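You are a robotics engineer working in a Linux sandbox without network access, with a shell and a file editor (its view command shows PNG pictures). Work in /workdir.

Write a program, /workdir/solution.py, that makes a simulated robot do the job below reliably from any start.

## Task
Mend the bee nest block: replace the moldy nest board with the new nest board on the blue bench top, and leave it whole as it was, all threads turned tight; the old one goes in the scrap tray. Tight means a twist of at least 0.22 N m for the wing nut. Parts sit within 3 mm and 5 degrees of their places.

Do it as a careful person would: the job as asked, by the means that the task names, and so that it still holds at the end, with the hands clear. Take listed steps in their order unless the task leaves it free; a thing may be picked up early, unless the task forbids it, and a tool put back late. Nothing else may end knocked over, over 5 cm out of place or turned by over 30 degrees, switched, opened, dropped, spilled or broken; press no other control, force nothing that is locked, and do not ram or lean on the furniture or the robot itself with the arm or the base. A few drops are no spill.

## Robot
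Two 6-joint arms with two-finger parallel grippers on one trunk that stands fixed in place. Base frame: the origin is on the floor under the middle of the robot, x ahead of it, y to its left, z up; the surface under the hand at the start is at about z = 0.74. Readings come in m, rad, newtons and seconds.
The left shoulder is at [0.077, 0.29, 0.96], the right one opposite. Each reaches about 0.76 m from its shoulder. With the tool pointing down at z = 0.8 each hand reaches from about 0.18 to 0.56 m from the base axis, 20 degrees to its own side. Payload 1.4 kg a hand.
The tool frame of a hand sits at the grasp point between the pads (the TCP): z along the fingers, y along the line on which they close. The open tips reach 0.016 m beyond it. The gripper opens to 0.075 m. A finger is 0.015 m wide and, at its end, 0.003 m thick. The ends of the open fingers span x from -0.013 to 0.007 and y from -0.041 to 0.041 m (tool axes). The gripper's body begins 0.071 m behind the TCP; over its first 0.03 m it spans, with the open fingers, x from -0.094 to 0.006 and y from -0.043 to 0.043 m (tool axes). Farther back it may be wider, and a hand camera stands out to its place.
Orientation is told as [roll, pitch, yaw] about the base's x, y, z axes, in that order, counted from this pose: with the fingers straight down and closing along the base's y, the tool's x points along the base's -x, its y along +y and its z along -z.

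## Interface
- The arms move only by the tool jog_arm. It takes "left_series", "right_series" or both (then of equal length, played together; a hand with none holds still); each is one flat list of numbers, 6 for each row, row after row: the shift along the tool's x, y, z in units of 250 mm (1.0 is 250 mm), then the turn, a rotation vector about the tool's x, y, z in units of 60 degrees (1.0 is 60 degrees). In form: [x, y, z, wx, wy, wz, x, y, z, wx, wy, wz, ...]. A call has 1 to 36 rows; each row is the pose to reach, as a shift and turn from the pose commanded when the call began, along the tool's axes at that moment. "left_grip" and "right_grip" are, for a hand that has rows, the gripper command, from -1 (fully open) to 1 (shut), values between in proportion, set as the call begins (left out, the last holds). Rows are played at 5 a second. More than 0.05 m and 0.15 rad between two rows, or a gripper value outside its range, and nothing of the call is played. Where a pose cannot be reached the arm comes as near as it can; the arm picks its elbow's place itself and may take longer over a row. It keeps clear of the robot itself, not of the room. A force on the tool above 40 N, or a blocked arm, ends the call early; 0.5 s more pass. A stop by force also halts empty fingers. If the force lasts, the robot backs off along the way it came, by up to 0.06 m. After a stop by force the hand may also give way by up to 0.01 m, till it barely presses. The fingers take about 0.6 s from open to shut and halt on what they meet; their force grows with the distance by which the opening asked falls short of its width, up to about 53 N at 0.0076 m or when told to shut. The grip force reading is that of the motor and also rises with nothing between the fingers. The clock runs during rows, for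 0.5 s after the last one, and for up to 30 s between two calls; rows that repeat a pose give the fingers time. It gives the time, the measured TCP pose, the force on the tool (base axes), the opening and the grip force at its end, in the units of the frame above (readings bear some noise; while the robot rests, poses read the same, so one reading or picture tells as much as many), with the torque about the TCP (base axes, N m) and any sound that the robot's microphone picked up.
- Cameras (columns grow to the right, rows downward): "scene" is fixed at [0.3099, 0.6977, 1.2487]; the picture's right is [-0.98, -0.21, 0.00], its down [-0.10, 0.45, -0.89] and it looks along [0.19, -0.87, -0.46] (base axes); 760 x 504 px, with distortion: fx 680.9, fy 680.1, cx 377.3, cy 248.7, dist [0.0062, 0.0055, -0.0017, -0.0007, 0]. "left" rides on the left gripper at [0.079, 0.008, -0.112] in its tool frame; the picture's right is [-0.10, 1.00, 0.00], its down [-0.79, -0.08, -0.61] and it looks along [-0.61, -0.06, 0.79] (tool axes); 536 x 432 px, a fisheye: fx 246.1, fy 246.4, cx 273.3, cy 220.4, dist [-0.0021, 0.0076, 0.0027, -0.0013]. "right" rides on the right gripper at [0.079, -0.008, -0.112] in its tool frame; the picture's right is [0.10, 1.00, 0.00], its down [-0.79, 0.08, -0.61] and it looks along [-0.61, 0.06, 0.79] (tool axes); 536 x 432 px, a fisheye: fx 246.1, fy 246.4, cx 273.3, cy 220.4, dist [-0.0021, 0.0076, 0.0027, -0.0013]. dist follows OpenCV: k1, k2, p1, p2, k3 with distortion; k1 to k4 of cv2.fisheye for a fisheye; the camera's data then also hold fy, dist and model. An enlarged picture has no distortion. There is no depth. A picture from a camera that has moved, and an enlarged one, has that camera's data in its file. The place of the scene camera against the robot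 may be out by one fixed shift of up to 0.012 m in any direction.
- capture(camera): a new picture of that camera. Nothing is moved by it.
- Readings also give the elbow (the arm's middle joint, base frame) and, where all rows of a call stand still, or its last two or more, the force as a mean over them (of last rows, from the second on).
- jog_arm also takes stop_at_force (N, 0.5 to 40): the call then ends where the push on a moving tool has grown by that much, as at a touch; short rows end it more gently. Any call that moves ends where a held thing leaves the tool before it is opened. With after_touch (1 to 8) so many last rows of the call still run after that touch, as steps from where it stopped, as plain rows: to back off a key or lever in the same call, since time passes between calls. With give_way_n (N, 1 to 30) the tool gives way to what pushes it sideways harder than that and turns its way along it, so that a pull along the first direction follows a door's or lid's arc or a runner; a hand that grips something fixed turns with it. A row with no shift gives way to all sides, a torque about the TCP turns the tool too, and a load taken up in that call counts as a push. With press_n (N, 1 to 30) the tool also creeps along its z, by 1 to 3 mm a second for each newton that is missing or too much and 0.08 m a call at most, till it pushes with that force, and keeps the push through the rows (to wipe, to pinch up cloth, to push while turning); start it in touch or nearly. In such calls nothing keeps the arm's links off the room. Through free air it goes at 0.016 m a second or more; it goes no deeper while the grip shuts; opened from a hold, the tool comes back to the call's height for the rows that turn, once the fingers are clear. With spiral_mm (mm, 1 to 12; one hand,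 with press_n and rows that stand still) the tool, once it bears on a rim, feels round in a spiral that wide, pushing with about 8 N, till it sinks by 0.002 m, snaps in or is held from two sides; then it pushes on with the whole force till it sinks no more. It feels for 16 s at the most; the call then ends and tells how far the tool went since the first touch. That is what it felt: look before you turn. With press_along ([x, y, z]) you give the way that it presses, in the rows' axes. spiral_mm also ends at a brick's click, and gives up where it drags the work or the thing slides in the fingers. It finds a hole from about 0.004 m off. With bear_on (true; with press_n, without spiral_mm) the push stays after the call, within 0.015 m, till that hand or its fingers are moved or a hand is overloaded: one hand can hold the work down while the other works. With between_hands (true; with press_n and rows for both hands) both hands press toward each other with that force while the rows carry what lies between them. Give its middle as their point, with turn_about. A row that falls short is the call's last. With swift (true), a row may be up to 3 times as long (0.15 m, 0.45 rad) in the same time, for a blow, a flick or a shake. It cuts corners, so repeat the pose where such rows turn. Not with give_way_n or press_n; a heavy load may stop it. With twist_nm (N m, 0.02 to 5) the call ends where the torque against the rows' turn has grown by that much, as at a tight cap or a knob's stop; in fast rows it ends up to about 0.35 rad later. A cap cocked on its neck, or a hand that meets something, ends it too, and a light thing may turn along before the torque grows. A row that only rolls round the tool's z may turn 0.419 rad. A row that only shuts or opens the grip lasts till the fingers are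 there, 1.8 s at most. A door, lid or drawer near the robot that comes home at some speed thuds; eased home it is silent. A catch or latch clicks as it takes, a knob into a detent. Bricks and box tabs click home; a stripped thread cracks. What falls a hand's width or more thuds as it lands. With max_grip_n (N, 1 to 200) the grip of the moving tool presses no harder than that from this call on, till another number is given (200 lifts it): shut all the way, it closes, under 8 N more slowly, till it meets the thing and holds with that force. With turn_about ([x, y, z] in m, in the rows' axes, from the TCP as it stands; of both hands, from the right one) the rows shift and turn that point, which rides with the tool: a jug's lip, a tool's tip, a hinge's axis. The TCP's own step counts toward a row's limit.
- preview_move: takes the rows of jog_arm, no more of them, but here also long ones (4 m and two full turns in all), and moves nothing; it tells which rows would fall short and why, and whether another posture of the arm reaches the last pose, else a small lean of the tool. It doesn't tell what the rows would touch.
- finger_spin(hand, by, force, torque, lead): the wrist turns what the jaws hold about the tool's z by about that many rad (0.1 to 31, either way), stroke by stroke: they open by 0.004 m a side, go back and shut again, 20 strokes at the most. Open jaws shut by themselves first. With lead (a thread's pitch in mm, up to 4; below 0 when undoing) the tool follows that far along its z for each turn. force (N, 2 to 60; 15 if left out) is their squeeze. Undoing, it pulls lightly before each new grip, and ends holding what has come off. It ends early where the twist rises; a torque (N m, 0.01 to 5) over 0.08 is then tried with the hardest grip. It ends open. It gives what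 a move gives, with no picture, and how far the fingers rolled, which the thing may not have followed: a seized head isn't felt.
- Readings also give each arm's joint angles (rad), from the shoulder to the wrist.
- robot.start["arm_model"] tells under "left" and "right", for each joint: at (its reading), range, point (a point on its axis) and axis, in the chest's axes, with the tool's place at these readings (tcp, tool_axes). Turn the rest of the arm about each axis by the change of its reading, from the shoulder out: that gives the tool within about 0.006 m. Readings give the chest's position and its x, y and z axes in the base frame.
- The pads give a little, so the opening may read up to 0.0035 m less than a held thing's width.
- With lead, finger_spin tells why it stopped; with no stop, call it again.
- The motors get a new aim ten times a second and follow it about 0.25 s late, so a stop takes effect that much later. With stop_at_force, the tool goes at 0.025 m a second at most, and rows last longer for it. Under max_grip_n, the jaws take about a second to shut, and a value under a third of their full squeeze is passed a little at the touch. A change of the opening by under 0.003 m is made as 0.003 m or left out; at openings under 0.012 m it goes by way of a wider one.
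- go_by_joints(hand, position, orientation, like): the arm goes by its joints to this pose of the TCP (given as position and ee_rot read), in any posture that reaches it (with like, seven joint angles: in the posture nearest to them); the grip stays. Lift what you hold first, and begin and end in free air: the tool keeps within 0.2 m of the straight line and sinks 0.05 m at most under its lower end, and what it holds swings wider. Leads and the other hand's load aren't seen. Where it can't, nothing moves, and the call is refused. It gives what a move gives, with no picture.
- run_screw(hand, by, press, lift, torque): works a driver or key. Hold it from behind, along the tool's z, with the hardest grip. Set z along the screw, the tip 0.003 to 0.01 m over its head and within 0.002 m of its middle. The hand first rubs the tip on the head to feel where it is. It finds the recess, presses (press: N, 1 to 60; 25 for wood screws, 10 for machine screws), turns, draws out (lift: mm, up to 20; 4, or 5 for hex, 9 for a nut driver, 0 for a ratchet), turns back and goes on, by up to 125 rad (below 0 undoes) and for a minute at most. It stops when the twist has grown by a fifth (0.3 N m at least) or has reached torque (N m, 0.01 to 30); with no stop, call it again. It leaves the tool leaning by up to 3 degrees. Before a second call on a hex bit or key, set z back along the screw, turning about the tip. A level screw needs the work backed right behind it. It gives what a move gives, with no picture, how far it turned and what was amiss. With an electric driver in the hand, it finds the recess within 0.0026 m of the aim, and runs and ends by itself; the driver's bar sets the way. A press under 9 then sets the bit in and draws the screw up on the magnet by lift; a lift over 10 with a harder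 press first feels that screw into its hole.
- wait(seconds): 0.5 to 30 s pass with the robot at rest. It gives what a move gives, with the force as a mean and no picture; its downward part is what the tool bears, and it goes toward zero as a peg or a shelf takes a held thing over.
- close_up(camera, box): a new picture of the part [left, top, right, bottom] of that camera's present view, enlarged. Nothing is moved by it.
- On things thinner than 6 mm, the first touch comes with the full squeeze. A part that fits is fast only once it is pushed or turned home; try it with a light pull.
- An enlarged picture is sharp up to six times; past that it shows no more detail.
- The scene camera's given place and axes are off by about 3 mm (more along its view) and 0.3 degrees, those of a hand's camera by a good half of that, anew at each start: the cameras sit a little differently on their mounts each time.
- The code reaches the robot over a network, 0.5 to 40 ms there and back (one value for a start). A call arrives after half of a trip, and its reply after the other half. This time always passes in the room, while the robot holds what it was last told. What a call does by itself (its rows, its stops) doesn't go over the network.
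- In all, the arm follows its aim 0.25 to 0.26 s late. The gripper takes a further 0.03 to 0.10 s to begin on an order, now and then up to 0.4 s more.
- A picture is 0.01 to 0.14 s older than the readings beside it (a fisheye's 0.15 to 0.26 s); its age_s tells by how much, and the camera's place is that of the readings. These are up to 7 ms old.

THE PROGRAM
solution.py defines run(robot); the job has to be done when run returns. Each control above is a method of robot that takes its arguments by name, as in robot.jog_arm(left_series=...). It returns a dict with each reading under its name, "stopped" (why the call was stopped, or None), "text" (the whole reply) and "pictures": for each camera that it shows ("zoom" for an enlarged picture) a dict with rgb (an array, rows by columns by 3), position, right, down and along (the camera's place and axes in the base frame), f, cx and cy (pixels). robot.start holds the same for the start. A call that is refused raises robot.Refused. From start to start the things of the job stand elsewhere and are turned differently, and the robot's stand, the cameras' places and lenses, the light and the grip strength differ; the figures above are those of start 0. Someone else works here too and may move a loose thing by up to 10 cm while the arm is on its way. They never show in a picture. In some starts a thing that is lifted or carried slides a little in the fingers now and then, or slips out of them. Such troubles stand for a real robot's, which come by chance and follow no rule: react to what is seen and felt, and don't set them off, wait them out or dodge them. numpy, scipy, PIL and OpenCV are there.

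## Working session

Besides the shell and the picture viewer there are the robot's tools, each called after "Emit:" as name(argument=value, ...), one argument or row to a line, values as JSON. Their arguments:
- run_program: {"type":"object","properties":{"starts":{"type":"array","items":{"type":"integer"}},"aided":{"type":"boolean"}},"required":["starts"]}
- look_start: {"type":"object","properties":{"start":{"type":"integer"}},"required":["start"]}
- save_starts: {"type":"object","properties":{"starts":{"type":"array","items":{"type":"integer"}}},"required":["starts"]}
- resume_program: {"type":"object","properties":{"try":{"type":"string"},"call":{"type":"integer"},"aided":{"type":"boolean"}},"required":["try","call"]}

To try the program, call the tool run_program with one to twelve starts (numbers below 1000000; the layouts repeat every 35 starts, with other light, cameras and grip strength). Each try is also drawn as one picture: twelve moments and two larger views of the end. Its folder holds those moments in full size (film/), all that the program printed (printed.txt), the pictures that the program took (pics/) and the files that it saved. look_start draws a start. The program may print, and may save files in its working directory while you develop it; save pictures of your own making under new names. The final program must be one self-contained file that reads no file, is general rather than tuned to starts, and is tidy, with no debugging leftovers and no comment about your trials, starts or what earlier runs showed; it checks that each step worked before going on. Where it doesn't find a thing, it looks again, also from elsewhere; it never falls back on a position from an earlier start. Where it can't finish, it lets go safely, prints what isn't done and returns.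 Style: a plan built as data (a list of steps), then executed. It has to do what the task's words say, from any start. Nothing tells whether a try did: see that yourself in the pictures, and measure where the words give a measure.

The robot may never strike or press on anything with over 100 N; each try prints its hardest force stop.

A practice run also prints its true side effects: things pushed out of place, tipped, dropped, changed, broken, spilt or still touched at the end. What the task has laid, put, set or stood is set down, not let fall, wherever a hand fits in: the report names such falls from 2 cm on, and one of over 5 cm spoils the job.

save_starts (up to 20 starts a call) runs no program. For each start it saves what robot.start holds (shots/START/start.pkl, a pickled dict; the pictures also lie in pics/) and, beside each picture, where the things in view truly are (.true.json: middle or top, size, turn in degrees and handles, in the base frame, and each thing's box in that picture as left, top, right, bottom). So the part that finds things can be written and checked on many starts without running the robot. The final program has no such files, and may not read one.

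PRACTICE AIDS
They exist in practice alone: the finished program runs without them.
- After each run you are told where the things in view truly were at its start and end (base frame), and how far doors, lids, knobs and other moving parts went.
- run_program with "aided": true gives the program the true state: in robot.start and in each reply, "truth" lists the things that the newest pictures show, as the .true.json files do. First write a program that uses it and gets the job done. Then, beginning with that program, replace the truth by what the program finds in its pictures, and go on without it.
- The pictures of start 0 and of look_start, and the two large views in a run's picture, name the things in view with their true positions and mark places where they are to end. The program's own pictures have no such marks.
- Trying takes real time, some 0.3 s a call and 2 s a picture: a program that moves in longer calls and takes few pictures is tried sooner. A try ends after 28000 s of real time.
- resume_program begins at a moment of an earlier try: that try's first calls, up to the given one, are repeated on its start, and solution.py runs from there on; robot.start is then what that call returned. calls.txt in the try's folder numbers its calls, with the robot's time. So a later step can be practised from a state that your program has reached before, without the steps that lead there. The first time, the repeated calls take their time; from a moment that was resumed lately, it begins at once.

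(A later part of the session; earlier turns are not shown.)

```bash
cd /workdir/dev && cat src/g_plan.py
```

```text
# ---------------------------------------------------------------- choosing grasps, places and paths

PINCH = 12 * MM
PINCH_HEIGHT = 8 * MM
SWEEP = 98 * DEG
NARROW = NUT[0] + 16 * MM
NO_WAY = (-1, None, None, None)


def hand_over(T, lean=0.0, back=0.0):
    """The tool's pose with the fingers pinching at T, `back` of it toward the camera, and leaning that way."""
    return T @ pose((-back, 0, 0), (0, -lean, 0)) @ pose(turn=TOOL_DOWN) @ pose((0, 0, -PINCH))


def grasps_of(kind):
    """Poses of the tool in a part's frame, what each costs, and which let the camera see the rods' foot."""
    if kind == "toppled":
        ways = np.array([(flip, lean, (np.cos(flip) - lean + 0.14) * 6 * MM)
                         for flip in (0, np.pi) for lean in np.array([9, -15, 22]) * DEG])
    elif kind == "nut":
        ways = lattice([0, np.pi], np.array([6, 10, 14, 20, 32, -15]) * DEG, [0]).reshape(-1, 3)
    else:
        ways = lattice([0, np.pi], np.array([0, 8, 16, 24]) * DEG, np.array([0, 15, 30, 42]) * MM).reshape(-1, 3)
    _, lean, back = ways.T
    tools = np.array([hand_over(level(0, 0, PINCH_HEIGHT, flip), *way) for flip, *way in ways])
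    costs = 0.6 * np.abs(lean - 9 * DEG)
    if kind in ("nut", "toppled"):
        return tools, costs, np.full(len(tools), True)
    return tools, costs + 5 * np.abs(back - 18 * MM), (back >= 0.1 * lean - 14 * MM) & (back >= 0.17 * (lean - 8 * DEG))


class Planner(Scene):
    """A merit of 1 means ample reach and room, one of 0 that there is none left."""

    def __init__(self, robot):
        super().__init__(robot)
        self.failed_grasps = []

    def headroom(self, T, place):
        """How far a part or the fingertips rise from a pose to be clear of the place where it is."""
        return np.maximum(BENCH_Z + ROD_TOP + 16 * MM - T[..., 2, 3], 45 * MM) if place is self.block else 40 * MM

    def merit(self, poses, grasps, place=None, opening=FULL_OPENING):
        """The merit of holding a part, for each arm, grasp and pose; `place` is what it rests on."""
        above = poses.copy()
        above[:, 2, 3] += self.headroom(poses, place)
        tools = np.array([poses, above])[:, None] @ grasps[:, None]
        reach = np.array([arm.slack(tools).min(0) for arm in self.arms]) / 0.15
        hand = hand_points(opening)
        gap, worth = np.full(reach.shape[1:], -1.0), (reach > 0).any(0)
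        points, tips = carry(tools[0][worth], hand), hand[:, 2] > -20 * MM
        around = self.clearance(points, place)
        around = np.where(tips, np.maximum(around, 1.5 * MM + 0.1 * around), around - 10 * MM)
        over_bench = points[..., 2] - BENCH_Z + np.where(tips, 15 * MM, -3 * MM)
        gap[worth] = np.minimum(around, over_bench).min(-1).clip(None, 15 * MM)
        for tool in self.failed_grasps:
            gap[worth] -= 12 * MM * (np.abs(points - carry(tool, hand)).max((1, 2)) < 10 * MM)
        return np.minimum(reach, gap / (15 * MM)).clip(-1, 1)

    def ways_to_hold(self, part, threading=False):
        """The grasps of a part where it is now, with the merit and the cost of each for each arm."""
        if part.base in self.arms:
            return inv(part.offset)[None], np.where([[arm is part.base] for arm in self.arms], 1.0, -9.0), np.zeros(1)
        grasps, costs, sighted = grasps_of(part.kind)
        merit = self.merit(part.pose()[None], grasps, part.base)[..., 0]
        keep = (merit > 0).any(0) & (sighted | (not threading))
        return grasps[keep], merit[:, keep], costs[keep]

    def ways_onward(self, part, targets, place):
        """Like ways_to_hold, for a part at the best of the targets."""
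        grasps, costs, sighted = grasps_of(part.kind)
        return grasps, self.merit(targets, grasps, place).max(2) - 9 * (~sighted & (place is self.block)), costs

    def best_transfer(self, part, targets, place):
        """The merit, arm, grasp and target of the best way to take a part to one of the targets."""
        grasps, at_source, costs = self.ways_to_hold(part, place is self.block)
        if not len(grasps):
            return NO_WAY
        merit = np.minimum(at_source[..., None], self.merit(targets, grasps, place))
        a, g, t = np.unravel_index((merit - costs[:, None] - 0.002 * np.arange(len(targets))).argmax(), merit.shape)
        return merit[a, g, t], self.arms[a], grasps[g], targets[t]

    def free_spots(self, part, margin):
        """Poses on the bare bench with a margin round the part, the nearest ones first."""
        ground = footprint(np.maximum(part.size, BOARD[1]))
        cells = GRID[::5, ::5][self.map.room[::5, ::5] > BOARD[1] / 2 + margin / 2]
        spots = np.array([pose(cell) @ turn for cell in cells for turn in ANY_TURN])
        spots = spots[on_grid(self.map.room, carry(spots, ground)).min(1) > margin / 2]
        place = part.base if isinstance(part.base, Place) and part.base is not self.block else None
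        spots = spots[self.clearance(carry(spots, ground + [0, 0, 8 * MM]), place).min(1) > margin]
        return spots[np.argsort(np.linalg.norm(spots[:, :2, 3] - part.pose()[:2, 3], axis=1), kind="stable")]

    def best_spot(self, part, onward=None):
        """Like best_transfer, to a free spot from which the part can be taken again in one of the `onward` ways."""
        grasps, at_source, costs = self.ways_to_hold(part)
        best = NO_WAY
        for margin, worth in ((32 * MM, 1.0), (20 * MM, 0.6)) if len(grasps) else ():
            spots = self.free_spots(part, margin)
            for first in range(0, len(spots), 60):
                some = spots[first:first + 60]
                score = np.minimum(at_source[..., None], self.merit(some, grasps)) - costs[:, None]
                if onward and score.max() > best[0]:
                    later, at_end, later_costs = onward
                    back = np.minimum(at_end[..., None], self.merit(some, later)) - later_costs[:, None]
                    score = np.minimum(score, back.max((0, 1))) + 0.05 * score
                a, g, t = np.unravel_index(score.argmax(), score.shape)
                far = np.linalg.norm(some[:, :2, 3] - part.pose()[:2, 3], axis=1)
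                value = min(score[a, g, t], worth) - 0.5 * far[t]
                if value > best[0] and score[a, g, t] > -0.1:
                    best = (value, self.arms[a], grasps[g], some[t])
                if best[0] > min(worth, at_source.max()) - 0.5 * far[-1] - 0.1:
                    break
        if best[1] is None:
            raise Trouble(f"there is no free spot within reach for {part.name}")
        return best

    def ease(self, part, poses):
        """The merit, less the cost, of the best usual grasp of a standing part at each of these poses."""
        grasps, costs, _ = grasps_of(part.kind)
        return (self.merit(poses, grasps, part.base) - costs[:, None]).max((0, 1))

    def best_drag(self, layer):
        """The arm, the pose of its shut fingers over a layer, and a pose to slide it to where it can be taken."""
        here, shifts = layer.pose(), lattice(np.arange(-7, 8), np.arange(-7, 8), [0]).reshape(-1, 3) * 20 * MM
        ways = carry(here, footprint(layer.size) + [0, 0, 8 * MM]) + np.linspace(0, shifts, 6)[:, :, None]
        room = np.minimum(self.clearance(ways, layer.base), on_grid(self.map.room, ways)).min(-1)
        goals = np.array([pose(shift) @ here for shift in shifts[(room > room[0].clip(None, 8 * MM) - MM).all(0)]])
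        worth = self.ease(layer, goals).clip(None, 0.7) - 2 * distance(goals, here)
        best = np.argsort(-worth)[:20]
        touches = np.array([hand_over(level(x * MM, 0, layer.size[2] + 10 * MM, yaw * DEG), lean * DEG)
                            for x in (0, -35, 35) for lean in (9, 22, 32) for yaw in range(0, 360, 30)])
        merit = self.merit(np.array([here, *goals[best]]), touches, layer.base, 0)
        merit = np.minimum(merit[..., :1], merit[..., 1:])
        score = np.minimum(merit, worth[best] + 0.2) + 0.1 * worth[best] - 0.0005 * np.arange(len(touches))[:, None]
        a, g, t = np.unravel_index(score.argmax(), score.shape)
        if merit[a, g, t] < -0.2:
            raise Trouble(f"no hand can get at {layer.name}")
        return self.arms[a], touches[g], goals[best[t]]

    def best_pinch(self, nut):
        """The merit, arm and grasp for taking a nut from any side, with a clear view and a clear way down."""
        grasps = np.array([hand_over(level(0, 0, PINCH_HEIGHT, yaw * DEG), lean * DEG)
                           for lean in (9, -15, 22, -28, 32, 40) for yaw in range(0, 360, 15)])
        tools, block = nut.pose() @ grasps, self.shape_of(self.foot)[0].at(self.block.pose())
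        hidden = block.hides((tools @ self.arms[0].told_mount)[:, :3, 3], nut.corners().mean(0))
        by_roof = carry(raised(tools, SEAT - self.height_of(nut) - 10 * MM), hand_points(NARROW))
        merit = self.merit(nut.pose()[None], grasps, nut.base, NARROW)[..., 0] + 0.15 * grasps[:, 2, 2] ** 2
        merit -= 9 * (hidden | (self.clearance(by_roof, nut.base).min(1) < 4 * MM))
        a, g = np.unravel_index(merit.argmax(), merit.shape)
        return merit[a, g], self.arms[a], grasps[g]

    def best_wrench(self, rod):
        """The merit, arm, grasp and middle heading for turning a nut that sits at this pose."""
        grasps, costs, _ = (ways[:4] for ways in grasps_of("nut"))
        choices = []
        for arm in self.arms:
            middle = arm.chain.bearing(rod)
            poses = np.array([level(*rod[:3, 3] + [0, 0, rise], middle + turn)
                              for turn in np.linspace(-SWEEP, SWEEP, 7) for rise in (0, 30 * MM)])
            merits = (arm.slack(poses @ grasps[:, None]).min(1) / 0.15).clip(-1, 1.5)
            choices += [(merit - cost, arm, grasp, middle) for merit, cost, grasp in zip(merits, costs, grasps)]
        return max(choices, key=lambda choice: choice[0])

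    def work_merit(self, T, stray=None):
        """How well the arms could work on the block if it stood at a pose, and get at a stray nut beside it."""
        nuts = min(self.best_wrench(T @ nut.seat)[0] for nut in self.nuts)
        if stray:
            nuts = min(nuts, gap_to_box(stray.pose()[None, :3, 3], T, FOOT)[0] / 0.09)
        if nuts < 0:
            return nuts
        grasps, costs, sighted = grasps_of("board")
        boards = self.merit((T @ self.new.seat)[None], grasps, self.block)[..., 0] - costs
        return min(nuts, boards[:, sighted].max() + 0.1, boards.max(1).min() + 0.5)

    def best_work_pose(self, stray=None):
        """The pose nearest to the block's own, with a free way to it, at which there is ample reach and room."""
        here = self.block.pose()
        shifts = lattice(np.arange(-14, 5), np.arange(-10, 11), [0]).reshape(-1, 3) * 10 * MM
        best = (self.work_merit(here, stray) + 0.3, here)
        for shift in shifts[np.argsort(np.linalg.norm(shifts, axis=1), kind="stable")][1:]:
            if best[0] > 0.8:
                break
            way = np.array([pose(shift * share) @ here for share in (0.5, 1)])
            points = carry(way, footprint(FOOT) + [0, 0, 8 * MM])
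            if on_grid(self.map.room, points).min() > 8 * MM and self.clearance(points, self.block).min() > 22 * MM:
                best = max(best, (self.work_merit(way[1], stray) - 0.001, way[1]), key=lambda choice: choice[0])
        return best[1]

    def aloft(self, arm, T, height):
        """The posture at or above a height over a pose, drawn in toward the shoulder as far as need be."""
        T = raised(T, max(height - T[2, 3], 0))
        inward = unit((arm.chain.points[0] - T[:3, 3]) * [1, 1, 0])
        poses = np.array([pose(inward * step) @ T for step in np.arange(20) * 10 * MM])
        return arm.chain.inverse(poses[(arm.slack(poses) > 0.03).argmax()])

    def best_trail(self, arm, goal):
        """Postures that lead to a pose, as low as is clear of everything."""
        start, end = arm.joints(), arm.chain.inverse(goal)
        if arm.slack(goal) < -0.08:
            raise Trouble(f"the {arm.side} arm cannot reach there")
        points = hand_points(arm.opening)
        for thing in self.known():
            if thing.base is arm:
                points = np.vstack([points, carry(thing.offset, footprint(thing.size))])
        best = (-np.inf, None)
        for height in (None, 0.81, 0.85, 0.89, 0.92, 0.95, 0.98):
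            stops = [start, *(self.aloft(arm, T, height) for T in (arm.pose(), goal) if height), end]
            if np.isnan(stops).any():
                continue
            trail = np.vstack([np.linspace(a, b, 25) for a, b in zip(stops, stops[1:])])
            tools = arm.chain.forward(trail)
            swept = carry(tools, points)
            gap = np.minimum(self.clearance(swept), swept[..., 2] - BENCH_Z).min(1)
            gone = np.append(0, np.cumsum(strides(tools)))
            wanted = np.minimum(gap[0] + 0.15 * gone, gap[-1] + 0.15 * (gone[-1] - gone)).clip(None, 25 * MM)
            best = max(best, ((gap - wanted).min(), trail), key=lambda choice: choice[0])
            if best[0] > -3 * MM:
                break
        return best[1]
```

```bash
cd /workdir/dev && cat src/h_hands.py
```

```text
# ---------------------------------------------------------------- handling

HOVER = 4.5 * MM
AIMS = np.array([(0, 0, 0), (0, 0, 0), (0, 0, 0), (1, 0, 0), (-1, 0, 0), (0, 1, 0), (0, -1, 0),
                 (0, 0, 14), (0, 0, -14), (2, 0, 0), (-2, 0, 0)]) * MM


class Hands(Planner):
    """Taking, carrying and putting down. Each method checks its work and raises Trouble if it failed."""

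    def park(self, arm):
        goal = hand_over(level(0.2, 0.42 * arm.sign, 0.99, 30 * DEG * arm.sign))
        if distance(arm.pose(), goal) > 50 * MM:
            arm.run_along(self.best_trail(arm, goal), FAST)

    def travel(self, arm, goal):
        self.park(next(other for other in self.arms if other is not arm))
        arm.run_along(self.best_trail(arm, goal), STEADY if self.held(arm) else FAST)
        if distance(arm.pose(), goal) > 35 * MM:
            arm.relax()
            raise Trouble(f"something holds the {arm.side} arm back")

    def open_hand(self, arm, opening=FULL_OPENING):
        if abs(arm.opening - opening) > 2 * MM:
            arm.grip(opening)

    def withdraw(self, arm, height):
        """Go straight up, by this much or as far as the arm reaches."""
        poses = np.array([raised(arm.pose(), share * height) for share in np.linspace(1, 0, 11)])
        arm.line(poses[(arm.slack(poses) > min(0, arm.slack(poses[-1]) - 0.01)).argmax()], STEADY / 2)

    def close_on(self, arm, part, grasp, opening=FULL_OPENING):
        """Bring the fingers round a standing part and shut them."""
        witness, planned = self.foot if part.base is self.block else part, part.pose()
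        self.failed_grasps.append(planned @ grasp)
        self.open_hand(arm, opening)
        self.travel(arm, raised(planned @ grasp, self.headroom(planned, part.base)))
        self.look(arm, witness, 2 * MM)
        if distance(planned, part.pose()) > 25 * MM:
            raise Trouble(f"{part.name} has moved")
        arm.line(raised(part.pose() @ grasp, 22 * MM), STEADY / 2)
        self.look(arm, witness)
        arm.line(part.pose() @ grasp)
        self.look(arm, witness, 0.5 * MM)
        goal = part.pose() @ grasp
        if distance(arm.pose(), goal) > BLOCKED or not arm.settle(goal, 1.3 * MM):
            raise Trouble(f"the fingers did not get round {part.name}")
        if part.kind == "toppled":
            arm.dip(6 * MM)
        arm.grip(0)

    def grasp(self, arm, part, grasp):
        self.close_on(arm, part, grasp)
        if abs(arm.opening - part.size[1]) > 5 * MM:
            (self.foot if part.base is self.block else part).missing = True
            raise Trouble(f"the fingers missed {part.name}")
        self.failed_grasps.pop()

    def take(self, arm, part, grasp):
        """Lift a part clear of where it is, unless it is in the hand already."""
        if part.base is arm:
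            return
        place = part.base
        self.grasp(arm, part, grasp)
        offset = inv(arm.pose()) @ part.pose()
        offset[1, 3] = 0
        part.attach(arm, offset)
        if place is self.block:
            self.glide(part, ROD_TOP + 3 * MM)
        self.withdraw(arm, 14 * MM if place is self.block else 35 * MM)
        self.gauge_held(part)

    def lower(self, part, target):
        """Lower a held part until it rests at about this pose."""
        arm = part.base
        for gap in (22 * MM, 6 * MM):
            arm.line(raised(target, gap) @ inv(part.offset), rest=1)
            if part.pose()[2, 3] > target[2, 3] + gap + 7 * MM:
                raise Trouble(f"something is in the way of {part.name}")
        arm.settle(raised(target, 6 * MM) @ inv(part.offset), 3 * MM)
        for depth in np.array([4, 8, 12]) * MM:
            arm.line(raised(target, -depth) @ inv(part.offset), CREEP, push=TOUCH)
            if part.pose()[2, 3] - target[2, 3] + depth > 2.5 * MM:
                return
        raise Trouble(f"nothing bears {part.name}")

    def set_down(self, part, target):
        """Stand a held part at a pose, and see that it stays there."""
        arm = part.base
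        self.travel(arm, raised(target, 40 * MM) @ inv(part.offset))
        self.gauge_held(part)
        self.lower(part, target)
        self.check_grip(part)
        resting = level(*part.pose()[:2, 3], target[2, 3], yaw_of(part.pose()))
        arm.relax()
        arm.grip(FULL_OPENING)
        if tilt_of(target) > 45 * DEG:
            part.kind, resting = "nut", self.fallen(part, part.pose() @ ON_SIDE)
        self.put(part, resting, 2 * MM)
        self.withdraw(arm, 40 * MM)
        self.look(arm, part, 2 * MM)

    def lay_down(self, part, onward=None):
        """Move a part to a free spot of the bench."""
        _, arm, grasp, spot = self.best_spot(part, onward)
        self.take(arm, part, grasp)
        self.set_down(part, spot)

    def on_rods(self, part, height):
        """The tool's pose with a held part in line with the rods, the way round that it is now."""
        turn = yaw_of(part.pose()) - yaw_of(self.block.pose())
        turn -= 0 if part.kind == "nut" else wrap(turn, np.pi)
        return self.block.pose() @ level(part.seat[0, 3], 0, height, turn) @ inv(part.offset)

    def glide(self, part, height):
        """Slide a held part up or down the rods, in short steps, never forcing it."""
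        arm, way, sticking = part.base, np.sign(height - self.height_of(part)), 0
        while way * (height - self.height_of(part)) > 2.5 * MM:
            before = self.height_of(part)
            step = 13 * MM if way > 0 else min(before - height, 13 * MM)
            arm.line(self.on_rods(part, before + way * step), SLOW, push=TOUCH, rest=1)
            if way * (self.height_of(part) - before) < step / 2 - 1.5 * MM:
                arm.relax()
                sticking += 1
                if sticking > 6:
                    raise Trouble(f"{part.name} sticks on the rods")
                self.sight(part)

    def sight(self, part):
        """Measure how a held part sits in the fingers and where the block is."""
        arm = part.base
        self.gauge_held(part)
        self.look(arm, self.foot)

    def line_up(self, part, aim):
        """Bring a held part to where a dip lands its holes on the tips of the rods."""
        arm = part.base
        goal = self.on_rods(part, ROD_TOP - 0.5 * MM) @ part.offset @ level(aim[0], aim[1], 0, aim[2])
        holes = [(0, 0, 0)] if part.kind == "nut" else [(-ROD_X, 0, 0), (ROD_X, 0, 0)]
        tolerance = np.array([0.1, 0.1, 0.1, 15, 15, 50 if part.kind == "nut" else 2]) * MM
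        for _ in range(8):
            drop = part.pose()[2, 3] - goal[2, 3]
            landing = arm.chain.forward(arm.dipped(drop)) @ part.offset
            miss = np.linalg.norm((carry(landing, holes) - carry(goal, holes))[:, :2], axis=1).max()
            if miss < 0.45 * MM and 1.5 * MM < drop < 9 * MM and tilt_of(landing) < 1.5 * DEG:
                break
            by_wrist = arm.chain.approach(arm.dipped(drop), goal, tolerance, np.array([1e-5, 1, 1e-5, 1, 1, 1]),
                                          part.offset)
            if tilt_of(arm.chain.forward(by_wrist) @ part.offset) > 1.2 * DEG or not 2.5 * MM < drop < 9 * MM:
                posture = arm.chain.inverse(goal @ inv(part.offset))
                posture[1] += HOVER / arm.chain.jacobian(posture)[2, 1]
                arm.line(arm.chain.forward(posture), rest=1)
            else:
                by_wrist[:3] = arm.joints()[:3]
                arm.follow(by_wrist[None], push=TOUCH)
        return part.pose()[2, 3] - goal[2, 3]

    def slips_on(self, part):
        """Whether light dips take a held part from the tips of the rods down onto them."""
        for k in range(8):
            before = self.height_of(part)
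            part.base.dip(3.5 * MM)
            if self.height_of(part) < ROD_TOP - 4.5 * MM:
                return True
            if k and self.height_of(part) > before - 0.6 * MM:
                break
        return False

    def thread(self, part, target, height):
        """Take a held part over the rods, turned like the target, and down them to a height."""
        arm = part.base
        self.travel(arm, raised(target, BENCH_Z + ROD_TOP + 18 * MM - target[2, 3]) @ inv(part.offset))
        self.sight(part)
        arm.line(self.on_rods(part, ROD_TOP + HOVER + 1.5 * MM))
        for aim in AIMS:
            self.line_up(part, aim)
            self.sight(part)
            arm.dip(self.line_up(part, aim) + 3 * MM)
            if self.slips_on(part):
                break
            arm.dip(self.height_of(part) - ROD_TOP - HOVER)
        else:
            raise Trouble(f"{part.name} does not go onto the rods")
        self.glide(part, height + 2 * MM)
        arm.line(self.on_rods(part, height - 3 * MM), CREEP, push=TOUCH)
        self.check_grip(part)

    def drag(self, layer):
        """Slide a layer over the bench to where it can be taken, with the shut fingers pressed on it."""
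        arm, touch, goal = self.best_drag(layer)
        self.close_on(arm, layer, touch, 0)
        for T in (layer.pose(), goal):
            arm.line(raised(T @ touch, -9 * MM), push=-4 * UP)
        self.put(layer, self.fallen(layer, arm.pose() @ inv(touch)), 5 * MM)
        self.withdraw(arm, 45 * MM)
        self.open_hand(arm)
        self.look(arm, layer, 5 * MM)

    def bring(self, part, targets, place):
        """Get a part into a hand that can take it to one of the targets, and give that target."""
        if part.kind in LAYERS and self.is_on_bench(part) and self.ease(part, part.pose()[None]) < 0:
            self.drag(part)
        merit, arm, grasp, target = self.best_transfer(part, targets, place)
        if merit < 0.25:
            detour, other, first_grasp, spot = self.best_spot(part, self.ways_onward(part, targets, place))
            if detour > merit + 0.1:
                self.take(other, part, first_grasp)
                self.set_down(part, spot)
                merit, arm, grasp, target = self.best_transfer(part, targets, place)
        if merit < -0.25:
            raise Trouble(f"no hand can take {part.name} to its place")
        self.take(arm, part, grasp)
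        return target

    def rescue(self, nut):
        """Move a nut from a tight spot to open ground. Where the block leaves no room for that, push it aside."""
        if self.best_pinch(nut)[0] < 0.1:
            self.shift_block(self.best_work_pose(nut))
        merit, arm, grasp = self.best_pinch(nut)
        if merit < -0.2:
            nut.missing = True
            raise Trouble(f"no hand can get at {nut.name}")
        self.close_on(arm, nut, grasp, NARROW)
        nut.attach(arm, inv(grasp))
        self.withdraw(arm, 25 * MM)
        if arm.opening < 1.5 * MM:
            raise Trouble(f"the fingers missed {nut.name}")
        grasps, costs, _ = grasps_of(nut.kind)
        spot = self.best_spot(nut, (grasps, np.ones((2, len(grasps))), costs))[3]
        self.travel(arm, raised(spot, 25 * MM) @ grasp)
        self.lower(nut, spot)
        self.put(nut, spot, 5 * MM)
        self.open_hand(arm, NARROW)
        self.withdraw(arm, 60 * MM)
        self.look(arm, nut, 5 * MM)

    def stand_up(self, nut):
        """See that a loose nut stands upright and within reach.

        A toppled one is taken by the tips of its wings and rolled: from its wings onto its hub, and from
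        there until it tips onto its foot.
        """
        low_down = nut.base not in self.arms and self.height_of(nut) < FOOT[2] + 2 * MM
        if low_down and self.ease(nut, nut.pose()[None]) < 0.2:
            self.rescue(nut)
        onto_hub = pose(turn=(0, 28 * DEG, 0))
        onto_foot = turned(pose((0, 0, 3.5 * MM), (0, -43 * DEG, 0)), 90 * DEG) @ inv(ON_SIDE)
        for _ in range(3):
            if nut.kind == "nut":
                return
            spots = both_ways(self.free_spots(nut, 45 * MM)[:1000:7])
            spot = self.bring(nut, spots @ onto_foot, None) @ inv(onto_foot)
            on_wings = tilt_of(nut.seen @ ON_SIDE) > tilt_of(ON_SIDE) + 6 * DEG
            self.set_down(nut, spot @ (onto_hub if on_wings else onto_foot))
        raise Trouble(f"{nut.name} does not stand up")

    def shift_block(self, goal):
        """Take the block by its roof to a pose: just off the bench if it is bolted, else sliding."""
        if np.allclose(goal, self.block.pose()):
            return
        roof, bolted = self.layers[-1], all(nut.base is self.block for nut in self.nuts)
        lift, weight = bolted * 5 * MM, bolted * BLOCK_WEIGHT * UP
        grasps, costs, _ = grasps_of("roof")
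        ends = np.array([roof.pose(), goal @ roof.offset])
        merit = self.merit(ends, grasps, self.block).min(2) - costs - 8 * np.abs(grasps[:, 0, 3])
        a, g = np.unravel_index(merit.argmax(), merit.shape)
        arm = self.arms[a]
        self.grasp(arm, roof, grasps[g])
        offset = inv(arm.pose()) @ self.block.pose()
        try:
            arm.line(raised(arm.pose(), lift), CREEP, push=weight)
            arm.line(raised(goal, lift) @ inv(offset), SLOW, push=weight)
            arm.settle(raised(goal, 0.6 * lift) @ inv(offset), 1.5 * MM, push=weight)
            arm.line(raised(goal, -2 * MM) @ inv(offset), CREEP, push=TOUCH)
        finally:
            self.block.move(arm.pose() @ offset)
            self.block.loosen(2 * MM)
        self.open_hand(arm)
        self.withdraw(arm, 45 * MM)
        self.look(arm, self.foot, 2 * MM)


# ---------------------------------------------------------------- turning a wing nut

QUARTER = 90 * DEG
LOOSEN, TIGHTEN = 1, -1
LIGHT_GRIP = NUT[1] - 4 * MM
TIGHT_READING = 0.4  # N m at the wrist: the 0.22 that is asked for, the joint's own friction and a margin


class Wrench:
    """A hand that turns a nut in half turns. Headings are counted from the middle of its stroke."""

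    def __init__(self, hands, nut):
        self.hands, self.nut = hands, nut
        _, self.arm, self.grasp, self.middle = hands.best_wrench(hands.block.pose() @ nut.seat)

    def ways_to_hold(self):
        """The grasps with which this hand can bring the nut to its rod, with their merits and costs."""
        merits = np.where([[arm is self.arm] * 2 for arm in self.hands.arms], 1.0, -9.0)
        return both_ways(np.eye(4)) @ self.grasp, merits, np.zeros(2)

    def rise(self):
        return self.hands.height_of(self.nut) - SEAT

    def heading(self):
        return wrap(yaw_of(self.arm.pose() @ inv(self.grasp)) - self.middle)

    def nut_at(self, heading, rise):
        return level(*(self.hands.block.pose() @ self.nut.seat)[:3, 3] + rise * UP, self.middle + heading)

    def tool(self, heading, rise):
        return self.nut_at(heading, rise) @ self.grasp

    def start(self, way):
        """The heading, as far back as can be, at which the fingers fit beside the wings."""
        wings = way * (yaw_of(self.nut.pose()) - self.middle)
        return way * max(wrap(wings + 30 * DEG, np.pi) - 30 * DEG, -QUARTER)

    def sweep(self, heading, pace, lead=0.0, **options):
        first, rise = self.heading(), self.rise()
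        turns = eased(abs(heading - first) / pace) * (heading - first)
        poses = [self.tool(first + turn, rise + lead * turn / (2 * np.pi)) for turn in turns]
        return self.arm.follow(self.arm.chain.inverse(poses), **options)

    def come(self, way):
        """Bring the open fingers round the nut."""
        self.hands.open_hand(self.arm)
        self.hands.travel(self.arm, self.tool(self.start(way), self.rise() + 35 * MM))
        self.hands.look(self.arm, self.hands.foot, 2 * MM)
        self.hands.gauge_nut(self.arm, self.nut, search=True)
        self.arm.line(self.tool(self.heading(), self.rise()))

    def engage(self, way, opening):
        """Swing the open fingers back and close them on the nut."""
        self.hands.open_hand(self.arm)
        for _ in range(3):
            if abs(self.start(way) - self.heading()) > 12 * DEG:
                self.sweep(self.start(way), 0.3)
            self.hands.gauge_nut(self.arm, self.nut)
            if abs(self.start(way) - self.heading()) <= 12 * DEG:
                break
        self.arm.settle(self.tool(self.heading(), self.rise()), 1.3 * MM, rest=1)
        self.arm.grip(opening)
        if abs(self.arm.opening - NUT[1]) > 5 * MM:
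            raise Trouble(f"the fingers missed {self.nut.name}")

    def turn(self, heading, pace, push, **options):
        """Turn the gripped nut, pushing it up or down the while; False if the twist stopped it."""
        first = self.heading()
        done = self.sweep(heading, pace, PITCH, rest=1, push=push * UP, **options)
        turn = self.heading() - first
        self.nut.offset = turned(raised(self.nut.offset, PITCH * turn / (2 * np.pi)), turn)
        return done

    def comes_free(self):
        """Pull lightly at the gripped nut; whether it slides up its rod while the block stays down."""
        hands, arm, low = self.hands, self.arm, self.arm.pose()
        arm.line(raised(low, 7 * MM), CREEP, push=TOUCH)
        if arm.pose()[2, 3] - low[2, 3] < 3.5 * MM:
            return False
        fit = hands.fit(arm, hands.foot, hands.block.pose(), six(2 * MM, 0.015))
        return not fit or carry(arm.camera() @ fit.pose, [self.nut.seat[:3, 3]])[0, 2] < BENCH_Z + SEAT + 3 * MM

    def unscrew(self):
        """Turn the nut off its thread and lift it from the rod."""
        self.come(LOOSEN)
        for _ in range(24):
            seated = self.rise() < 0.9 * MM
            self.engage(LOOSEN, 0 if seated else LIGHT_GRIP)
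            held, last = inv(self.arm.pose()) @ self.nut.pose(), self.rise() > THREAD_LENGTH - 0.7 * MM
            self.turn(QUARTER, 0.12 if seated else 0.2, -8 * seated, twist_nm=0.8)
            if last and self.comes_free():
                self.nut.attach(self.arm, held)
                self.arm.grip(0)
                self.hands.glide(self.nut, ROD_TOP + 3 * MM)
                self.hands.withdraw(self.arm, 14 * MM)
                return self.hands.gauge_held(self.nut)
        raise Trouble(f"{self.nut.name} does not come off")

    def start_thread(self):
        """Set the held nut on its rod and give it a first half turn."""
        self.hands.thread(self.nut, self.nut_at(QUARTER, 0), SEAT + THREAD_LENGTH)
        turn = yaw_of(self.nut.pose()) - yaw_of(self.hands.block.pose())
        self.nut.attach(self.hands.block, level(self.nut.seat[0, 3], 0, SEAT + THREAD_LENGTH, turn))
        self.arm.grip(LIGHT_GRIP)
        self.turn(-QUARTER, 0.2, -2.5, twist_nm=0.2)

    def run_down(self):
        """Turn the nut down until it touches the roof."""
        for _ in range(24):
            self.engage(TIGHTEN, LIGHT_GRIP)
            if self.rise() > 1.0 * MM:
                self.turn(-QUARTER, 0.2, -2.5 * (self.rise() > THREAD_LENGTH - 1.2 * MM), twist_nm=0.2)
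            elif not self.turn(-QUARTER, 0.08, -6, twist_nm=0.1):
                return
        raise Trouble(f"{self.nut.name} does not run down")

    def tighten(self):
        """Turn the seated nut on in small steps, pressing so that the block holds still, until it is tight."""
        for _ in range(5):
            self.engage(TIGHTEN, 0)
            heading, twists = self.heading() - 5 * DEG, [0, 0]
            while heading > -SWEEP:
                self.turn(heading, 0.1, -12)
                twists.append(abs(self.arm.twist))
                if np.mean(twists[-3:]) > TIGHT_READING or np.mean(twists[-2:]) > 1.15 * TIGHT_READING:
                    return
                heading -= (10 if len(twists) > 4 and twists[-1] < 0.28 else 4) * DEG
        raise Trouble(f"{self.nut.name} does not get tight")

    def leave(self):
        self.arm.relax()
        self.hands.open_hand(self.arm)
        self.hands.gauge_nut(self.arm, self.nut)
        self.hands.withdraw(self.arm, 35 * MM)
        if self.rise() > 1.2 * MM:
            raise Trouble(f"{self.nut.name} is not down on the roof")
```

```bash
cd /workdir/dev && cat src/i_job.py; cat x10.py
```

```text
# ---------------------------------------------------------------- the job

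LOOKOUTS = [(0.3, 0.17, 0), (0.27, 0.34, 20), (0.33, 0.06, -22), (0.36, 0.25, 0), (0.2, 0.14, -15)]  # m, m, degrees
TRAY_SPOTS = [(0, 0), (12, 0), (-12, 0), (0, 10), (0, -10), (10, 10), (-10, 10), (10, -10), (-10, -10)]  # mm, degrees
ATTEMPTS = 16


class Job(Hands):
    """The steps of the plan. Each can be run again after a trouble, and goes on from where things are."""

    def __init__(self, robot):
        super().__init__(robot)
        self.moldy = None
        self.home = Place(self.belief, np.eye(4))

    def lookouts(self, arms, places):
        return [(arm, hand_over(level(x, y * arm.sign, 0.99, yaw * DEG * arm.sign), 17 * DEG))
                for arm in arms for x, y, yaw in places]

    def lookouts_over_block(self, arms):
        """Arms and poses for seeing what the block hides from the other lookouts."""
        T = self.block.pose()
        ways = [(arm, hand_over(level(*T[:2, 3], 0.95, arm.chain.bearing(T) + turn * DEG), -15 * DEG))
                for arm in arms for turn in (-110, 110)]
        return [(arm, tool) for arm, tool in ways if arm.slack(tool) > 0.02]

    def look_from(self, arm, tool):
        self.open_hand(arm)
        self.travel(arm, tool)
        return self.look_round(arm)

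    def survey(self):
        """Find every thing and the free room on the bench, from more lookouts if need be."""
        shots = []
        for places in (LOOKOUTS[:2], LOOKOUTS[2:]):
            if not shots or self.lost() or not all(arm.calibrated for arm in self.arms):
                shots += [(arm, self.look_from(arm, tool)) for arm, tool in self.lookouts(self.arms, places)]
        self.check_found()
        self.map = Map([arm.view(*shot) for arm, shot in shots], self.standing())

    def check_found(self):
        self.vain_searches = self.vain_searches + 1 if self.lost() else 0
        if self.lost():
            raise Trouble("cannot find " + " or ".join(thing.name for thing in self.lost()))

    def dark_board(self):
        """The board in the block whose side is far darker than the others, if there is one."""
        for place in LOOKOUTS:
            for arm, tool in self.lookouts(self.arms[::-1], [place]):
                self.look_from(arm, tool)
                eye = inv(self.block.pose()) @ arm.camera()
                if abs(eye[1, 3]) > 0.1 and self.locate(arm, self.foot, 1 * MM, demand=LENIENT):
                    shades = self.shades(arm)
                    return self.layers[shades.argmin()] if np.diff(np.sort(shades))[0] > 0.4 else None
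        raise Trouble("cannot see the side of the block")

    def find_moldy(self):
        self.moldy = self.dark_board()
        if self.moldy is None:
            raise Trouble("no board looks moldy")
        self.moldy.name, self.moldy.hue, self.new.seat = "the moldy board", None, self.moldy.seat

    def watch_block(self):
        """Measure the block with the fixed camera, with the nearer arm back where it was out of its sight."""
        arm = max(self.arms, key=lambda arm: arm.sign * self.onlooker.camera()[1, 3])
        self.travel(arm, arm.first_pose)
        self.locate(self.onlooker, self.foot, 0, demand=LENIENT)

    def note_home(self):
        self.watch_block()
        self.belief.copy(self.block.index, self.home.index)

    def bring_block_near(self):
        self.shift_block(self.best_work_pose())

    def take_off_nut(self, nut):
        wrench = Wrench(self, nut)
        if nut.base is self.block:
            wrench.unscrew()
        self.stand_up(nut)
        if not self.is_on_bench(nut):
            self.lay_down(nut, wrench.ways_to_hold())

    def lay_aside(self, layer, support):
        """Move a layer from the rods onto the one that was laid aside before it, or else to a free spot."""
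        on_top = support and raised(support.pose(), support.size[2])
        if self.is_on_bench(layer) or support and self.is_at_rest(layer) and distance(layer.pose(), on_top) < 15 * MM:
            return
        merit, arm, grasp, target = self.best_transfer(layer, both_ways(on_top), support.base) if support else NO_WAY
        if merit < 0.1:
            return self.lay_down(layer, self.ways_onward(layer, (self.block.pose() @ layer.seat)[None], self.block))
        self.take(arm, layer, grasp)
        self.set_down(layer, target)

    def in_tray(self, board):
        return self.is_at_rest(board) and self.height_of(board) < 10 * MM and self.tray.is_under(board.corners())

    def scrap(self, board):
        if self.in_tray(board):
            return
        spots = both_ways(np.array([level(x * MM, 0, TRAY_FLOOR, yaw * DEG) for x, yaw in TRAY_SPOTS]))
        target = self.bring(board, self.tray.pose() @ spots, self.tray.base)
        arm, spot = board.base, inv(self.tray.pose()) @ target
        self.travel(arm, raised(target, 70 * MM) @ inv(board.offset))
        self.look(arm, self.tray, 3 * MM)
        self.set_down(board, self.tray.pose() @ spot)
        if not self.in_tray(board):
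            raise Trouble(f"{board.name} is not in the tray")

    def is_seated(self, layer):
        return layer.base is self.block and abs(self.height_of(layer) - layer.seat[2, 3]) < 3 * MM

    def put_on(self, layer):
        if self.is_seated(layer):
            return
        seat = self.block.pose() @ layer.seat
        target = self.bring(layer, both_ways(seat) if layer is self.new else seat[None], self.block)
        arm = layer.base
        self.thread(layer, target, layer.seat[2, 3])
        if self.height_of(layer) - layer.seat[2, 3] > 3 * MM:
            raise Trouble(f"{layer.name} is not down on its seat")
        arm.relax()
        arm.grip(FULL_OPENING)
        layer.attach(self.block, layer.seat)
        self.withdraw(arm, self.headroom(seat, self.block))
        self.look(arm, self.foot)

    def fetch_nut(self, wrench):
        """Get a loose nut into the hand that is to turn it, by way of the other hand if need be."""
        nut, arm, ways = wrench.nut, wrench.arm, wrench.ways_to_hold()

        def merits():
            return self.merit(nut.pose()[None], ways[0], nut.base)[self.arms.index(arm), :, 0]

        self.stand_up(nut)
        if nut.base is arm and abs(tilt_of(nut.offset) - tilt_of(wrench.grasp)) < 3 * DEG:
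            return
        if nut.base in self.arms or merits().max() < 0.1:
            self.lay_down(nut, ways)
        self.take(arm, nut, ways[0][merits().argmax()])

    def screw_on(self, nut):
        wrench = Wrench(self, nut)
        if nut.base is self.block:
            wrench.come(TIGHTEN)
        else:
            self.fetch_nut(wrench)
            wrench.start_thread()
        wrench.run_down()
        wrench.leave()

    def tighten(self, nut):
        wrench = Wrench(self, nut)
        wrench.come(TIGHTEN)
        wrench.tighten()
        wrench.leave()

    def return_block(self):
        """Put the block where it stood at first, each time allowing for half of the last miss."""
        seats, allowance = np.array([nut.seat for nut in self.nuts]), np.zeros(6)
        for k in range(6):
            self.watch_block()
            off = distance(self.block.pose() @ seats, self.home.pose() @ seats).max()
            if off < 1.6 * MM or k == 5:
                break
            if k and off < 8 * MM:
                allowance += as_six(inv(self.block.pose()) @ self.home.pose()) / 2
            self.shift_block(self.home.pose() @ nudge(allowance))
        if off > 15 * MM:
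            raise Trouble("the block is not back in its place")

    def inspect(self):
        if self.dark_board():
            raise Trouble("there is still a dark board in the block")

    def free_hand(self, arm):
        """Take a hand up from whatever it was at, with its part if it still has it and that comes along."""
        arm.relax()
        part = self.held(arm)
        if part and self.in_fingers(part) and self.is_over_rods(part) and self.height_of(part) < ROD_TOP:
            try:
                self.glide(part, ROD_TOP + 3 * MM)
            except Trouble:
                self.lose(part)
        elif part and not self.in_fingers(part):
            self.lose(part)
        if not self.held(arm):
            self.open_hand(arm)
        if arm.pose()[2, 3] < 0.92:
            self.withdraw(arm, 0.92 - arm.pose()[2, 3])

    def recover(self):
        """After a trouble: free the hands, and find what is not where it was."""
        for arm in self.arms:
            self.free_hand(arm)
        free = sorted((arm for arm in self.arms if not self.held(arm)), key=lambda arm: arm.pose()[2, 3])
        self.block.loosen(2 * MM)
        if self.lost():
            self.look_round(free[0])
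        if not self.map:
            return
        for arm, tool in (self.lookouts(free, LOOKOUTS[:2]) + self.lookouts_over_block(free)
                          + self.lookouts(free, LOOKOUTS[2:])):
            if self.lost():
                self.look_from(arm, tool)
        self.check_found()

    def stand_clear(self):
        """Put down whatever is still held, and take both hands away."""
        for arm in self.arms:
            self.free_hand(arm)
        for arm in self.arms:
            if self.held(arm):
                self.lay_down(self.held(arm))
            self.park(arm)


def first_steps(job):
    return [("find the things on the bench", job.survey),
            ("tell which board is moldy", job.find_moldy),
            ("note where the block stands", job.note_home)]


def repair_steps(job):
    above = job.layers[:job.layers.index(job.moldy):-1]
    return [("bring the block within easy reach", job.bring_block_near),
            *[(f"take off {nut.name}", job.take_off_nut, nut) for nut in job.nuts],
            *[(f"lay {layer.name} aside", job.lay_aside, layer, support)
              for layer, support in zip(above, [None, *above])],
            ("put the moldy board in the scrap tray", job.scrap, job.moldy),
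            *[(f"put {layer.name} on the block", job.put_on, layer) for layer in [job.new, *above[::-1]]],
            *[(f"screw {nut.name} on", job.screw_on, nut) for nut in job.nuts],
            *[(f"tighten {nut.name}", job.tighten, nut) for nut in job.nuts],
            *[(f"check that {nut.name} is still tight", job.tighten, nut) for nut in job.nuts],
            ("put the block back in its place", job.return_block),
            ("look the block over", job.inspect)]


def last_steps(job):
    return [("take the hands away", job.stand_clear)]


def execute(job, plan):
    """Run the steps in their order, each until it has worked; tells whether all of them did."""
    for k, (what, action, *things) in enumerate(plan):
        for attempt in range(ATTEMPTS):
            try:
                if attempt and action != job.stand_clear:
                    job.recover()
                action(*things)
                print("done:", what)
                break
            except Exception as trouble:
                print(f"trying to {what}: {trouble}")
        else:
            print("not done:", "; ".join(step[0] for step in plan[k:]))
            return False
    return True


def run(robot):
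    job = Job(robot)
    mended = execute(job, first_steps(job)) and execute(job, repair_steps(job))
    execute(job, last_steps(job))
    print("The nest block is mended." if mended else "The nest block is not mended.")
# ---- practice only: push the new board / the roof out of reach, and let layers slip on the rods
_S={'rng':None,'done':set()}
_glide=Hands.glide
def _slipping(s,part,height):
    up=height>s.height_of(part); key=(part.name,up)
    if part.kind in LAYERS and key not in _S['done']:
        _S['done'].add(key)
        if _S['rng'].random()<(.75 if up else .4):
            h=s.height_of(part); mid=h+(height-h)*_S['rng'].uniform(.1,.9)
            _glide(s,part,mid); L('SLIP',part.name,'at %.0f'%(s.height_of(part)*1e3)); part.base.grip(.07); raise Trouble('slip')
    _glide(s,part,height)
Hands.glide=_slipping
def _push_out(job,layer):
    if ('out',layer.name) in _S['done']: return
    _S['done'].add(('out',layer.name))
    here=layer.pose(); shifts=lattice(np.arange(-7,8),np.arange(-7,8),[0]).reshape(-1,3)*20*MM
    ways=carry(here,footprint(layer.size)+[0,0,8*MM])+np.linspace(0,shifts,6)[:,:,None]
    room=np.minimum(job.clearance(ways,layer.base),on_grid(job.map.room,ways)).min(-1)
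    goals=np.array([pose(sh)@here for sh in shifts[(room>4*MM).all(0)]])
    touches=np.array([hand_over(level(0,0,layer.size[2]+10*MM,yaw*DEG),lean*DEG) for lean in (9,22,32) for yaw in range(0,360,30)])
    e=job.ease(layer,goals)+_S['rng'].normal(0,.05,len(goals)); best=np.argsort(e)[:15]
    m=job.merit(np.array([here,*goals[best]]),touches,layer.base,0); m=np.minimum(m[...,:1],m[...,1:]).clip(None,.4)-.3*e[best]
    a,g,t=np.unravel_index(m.argmax(),m.shape)
    job.best_drag=lambda l:(job.arms[a],touches[g],goals[best[t]])
    try: job.drag(layer)
    finally: del job.best_drag
def _dragged(s,r,x,layer):
    builtins.print('drag',layer.name,_fmt(x),'to',_fmt(_S['goal']),'got',_fmt(layer.pose()),'ease %.2f'%s.ease(layer,layer.pose()[None])[0],_true(layer))
_co=Hands.drag
def _drag(s,layer):
    f=s.best_drag; r=f(layer); _S['goal']=r[2]; had='best_drag' in s.__dict__
    s.best_drag=lambda l:r
    L(' drag plan',r[0].side,_fmt(r[1]),_fmt(r[2]))
    try: _co(s,layer)
    finally:
        if not had: del s.best_drag
Hands.drag=_drag
_wrap(Hands,'drag',_dragged,lambda s,l:l.pose())
def _run(robot):
    job=Job(robot); _S['rng']=np.random.default_rng(int(robot.start['left_position'][0]*1e6))
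    if not execute(job,first_steps(job)): return
    plan=[]
    for step in repair_steps(job):
        if step[0].startswith('screw'): break
        if step[1]==job.put_on and step[2] in (job.new,job.layers[-1]) and (step[2] is job.new or job.is_on_bench): plan.append(('push out',lambda l:job.is_on_bench(l) and _push_out(job,l),step[2]))
        plan.append(step)
    execute(job,plan); execute(job,last_steps(job))
```

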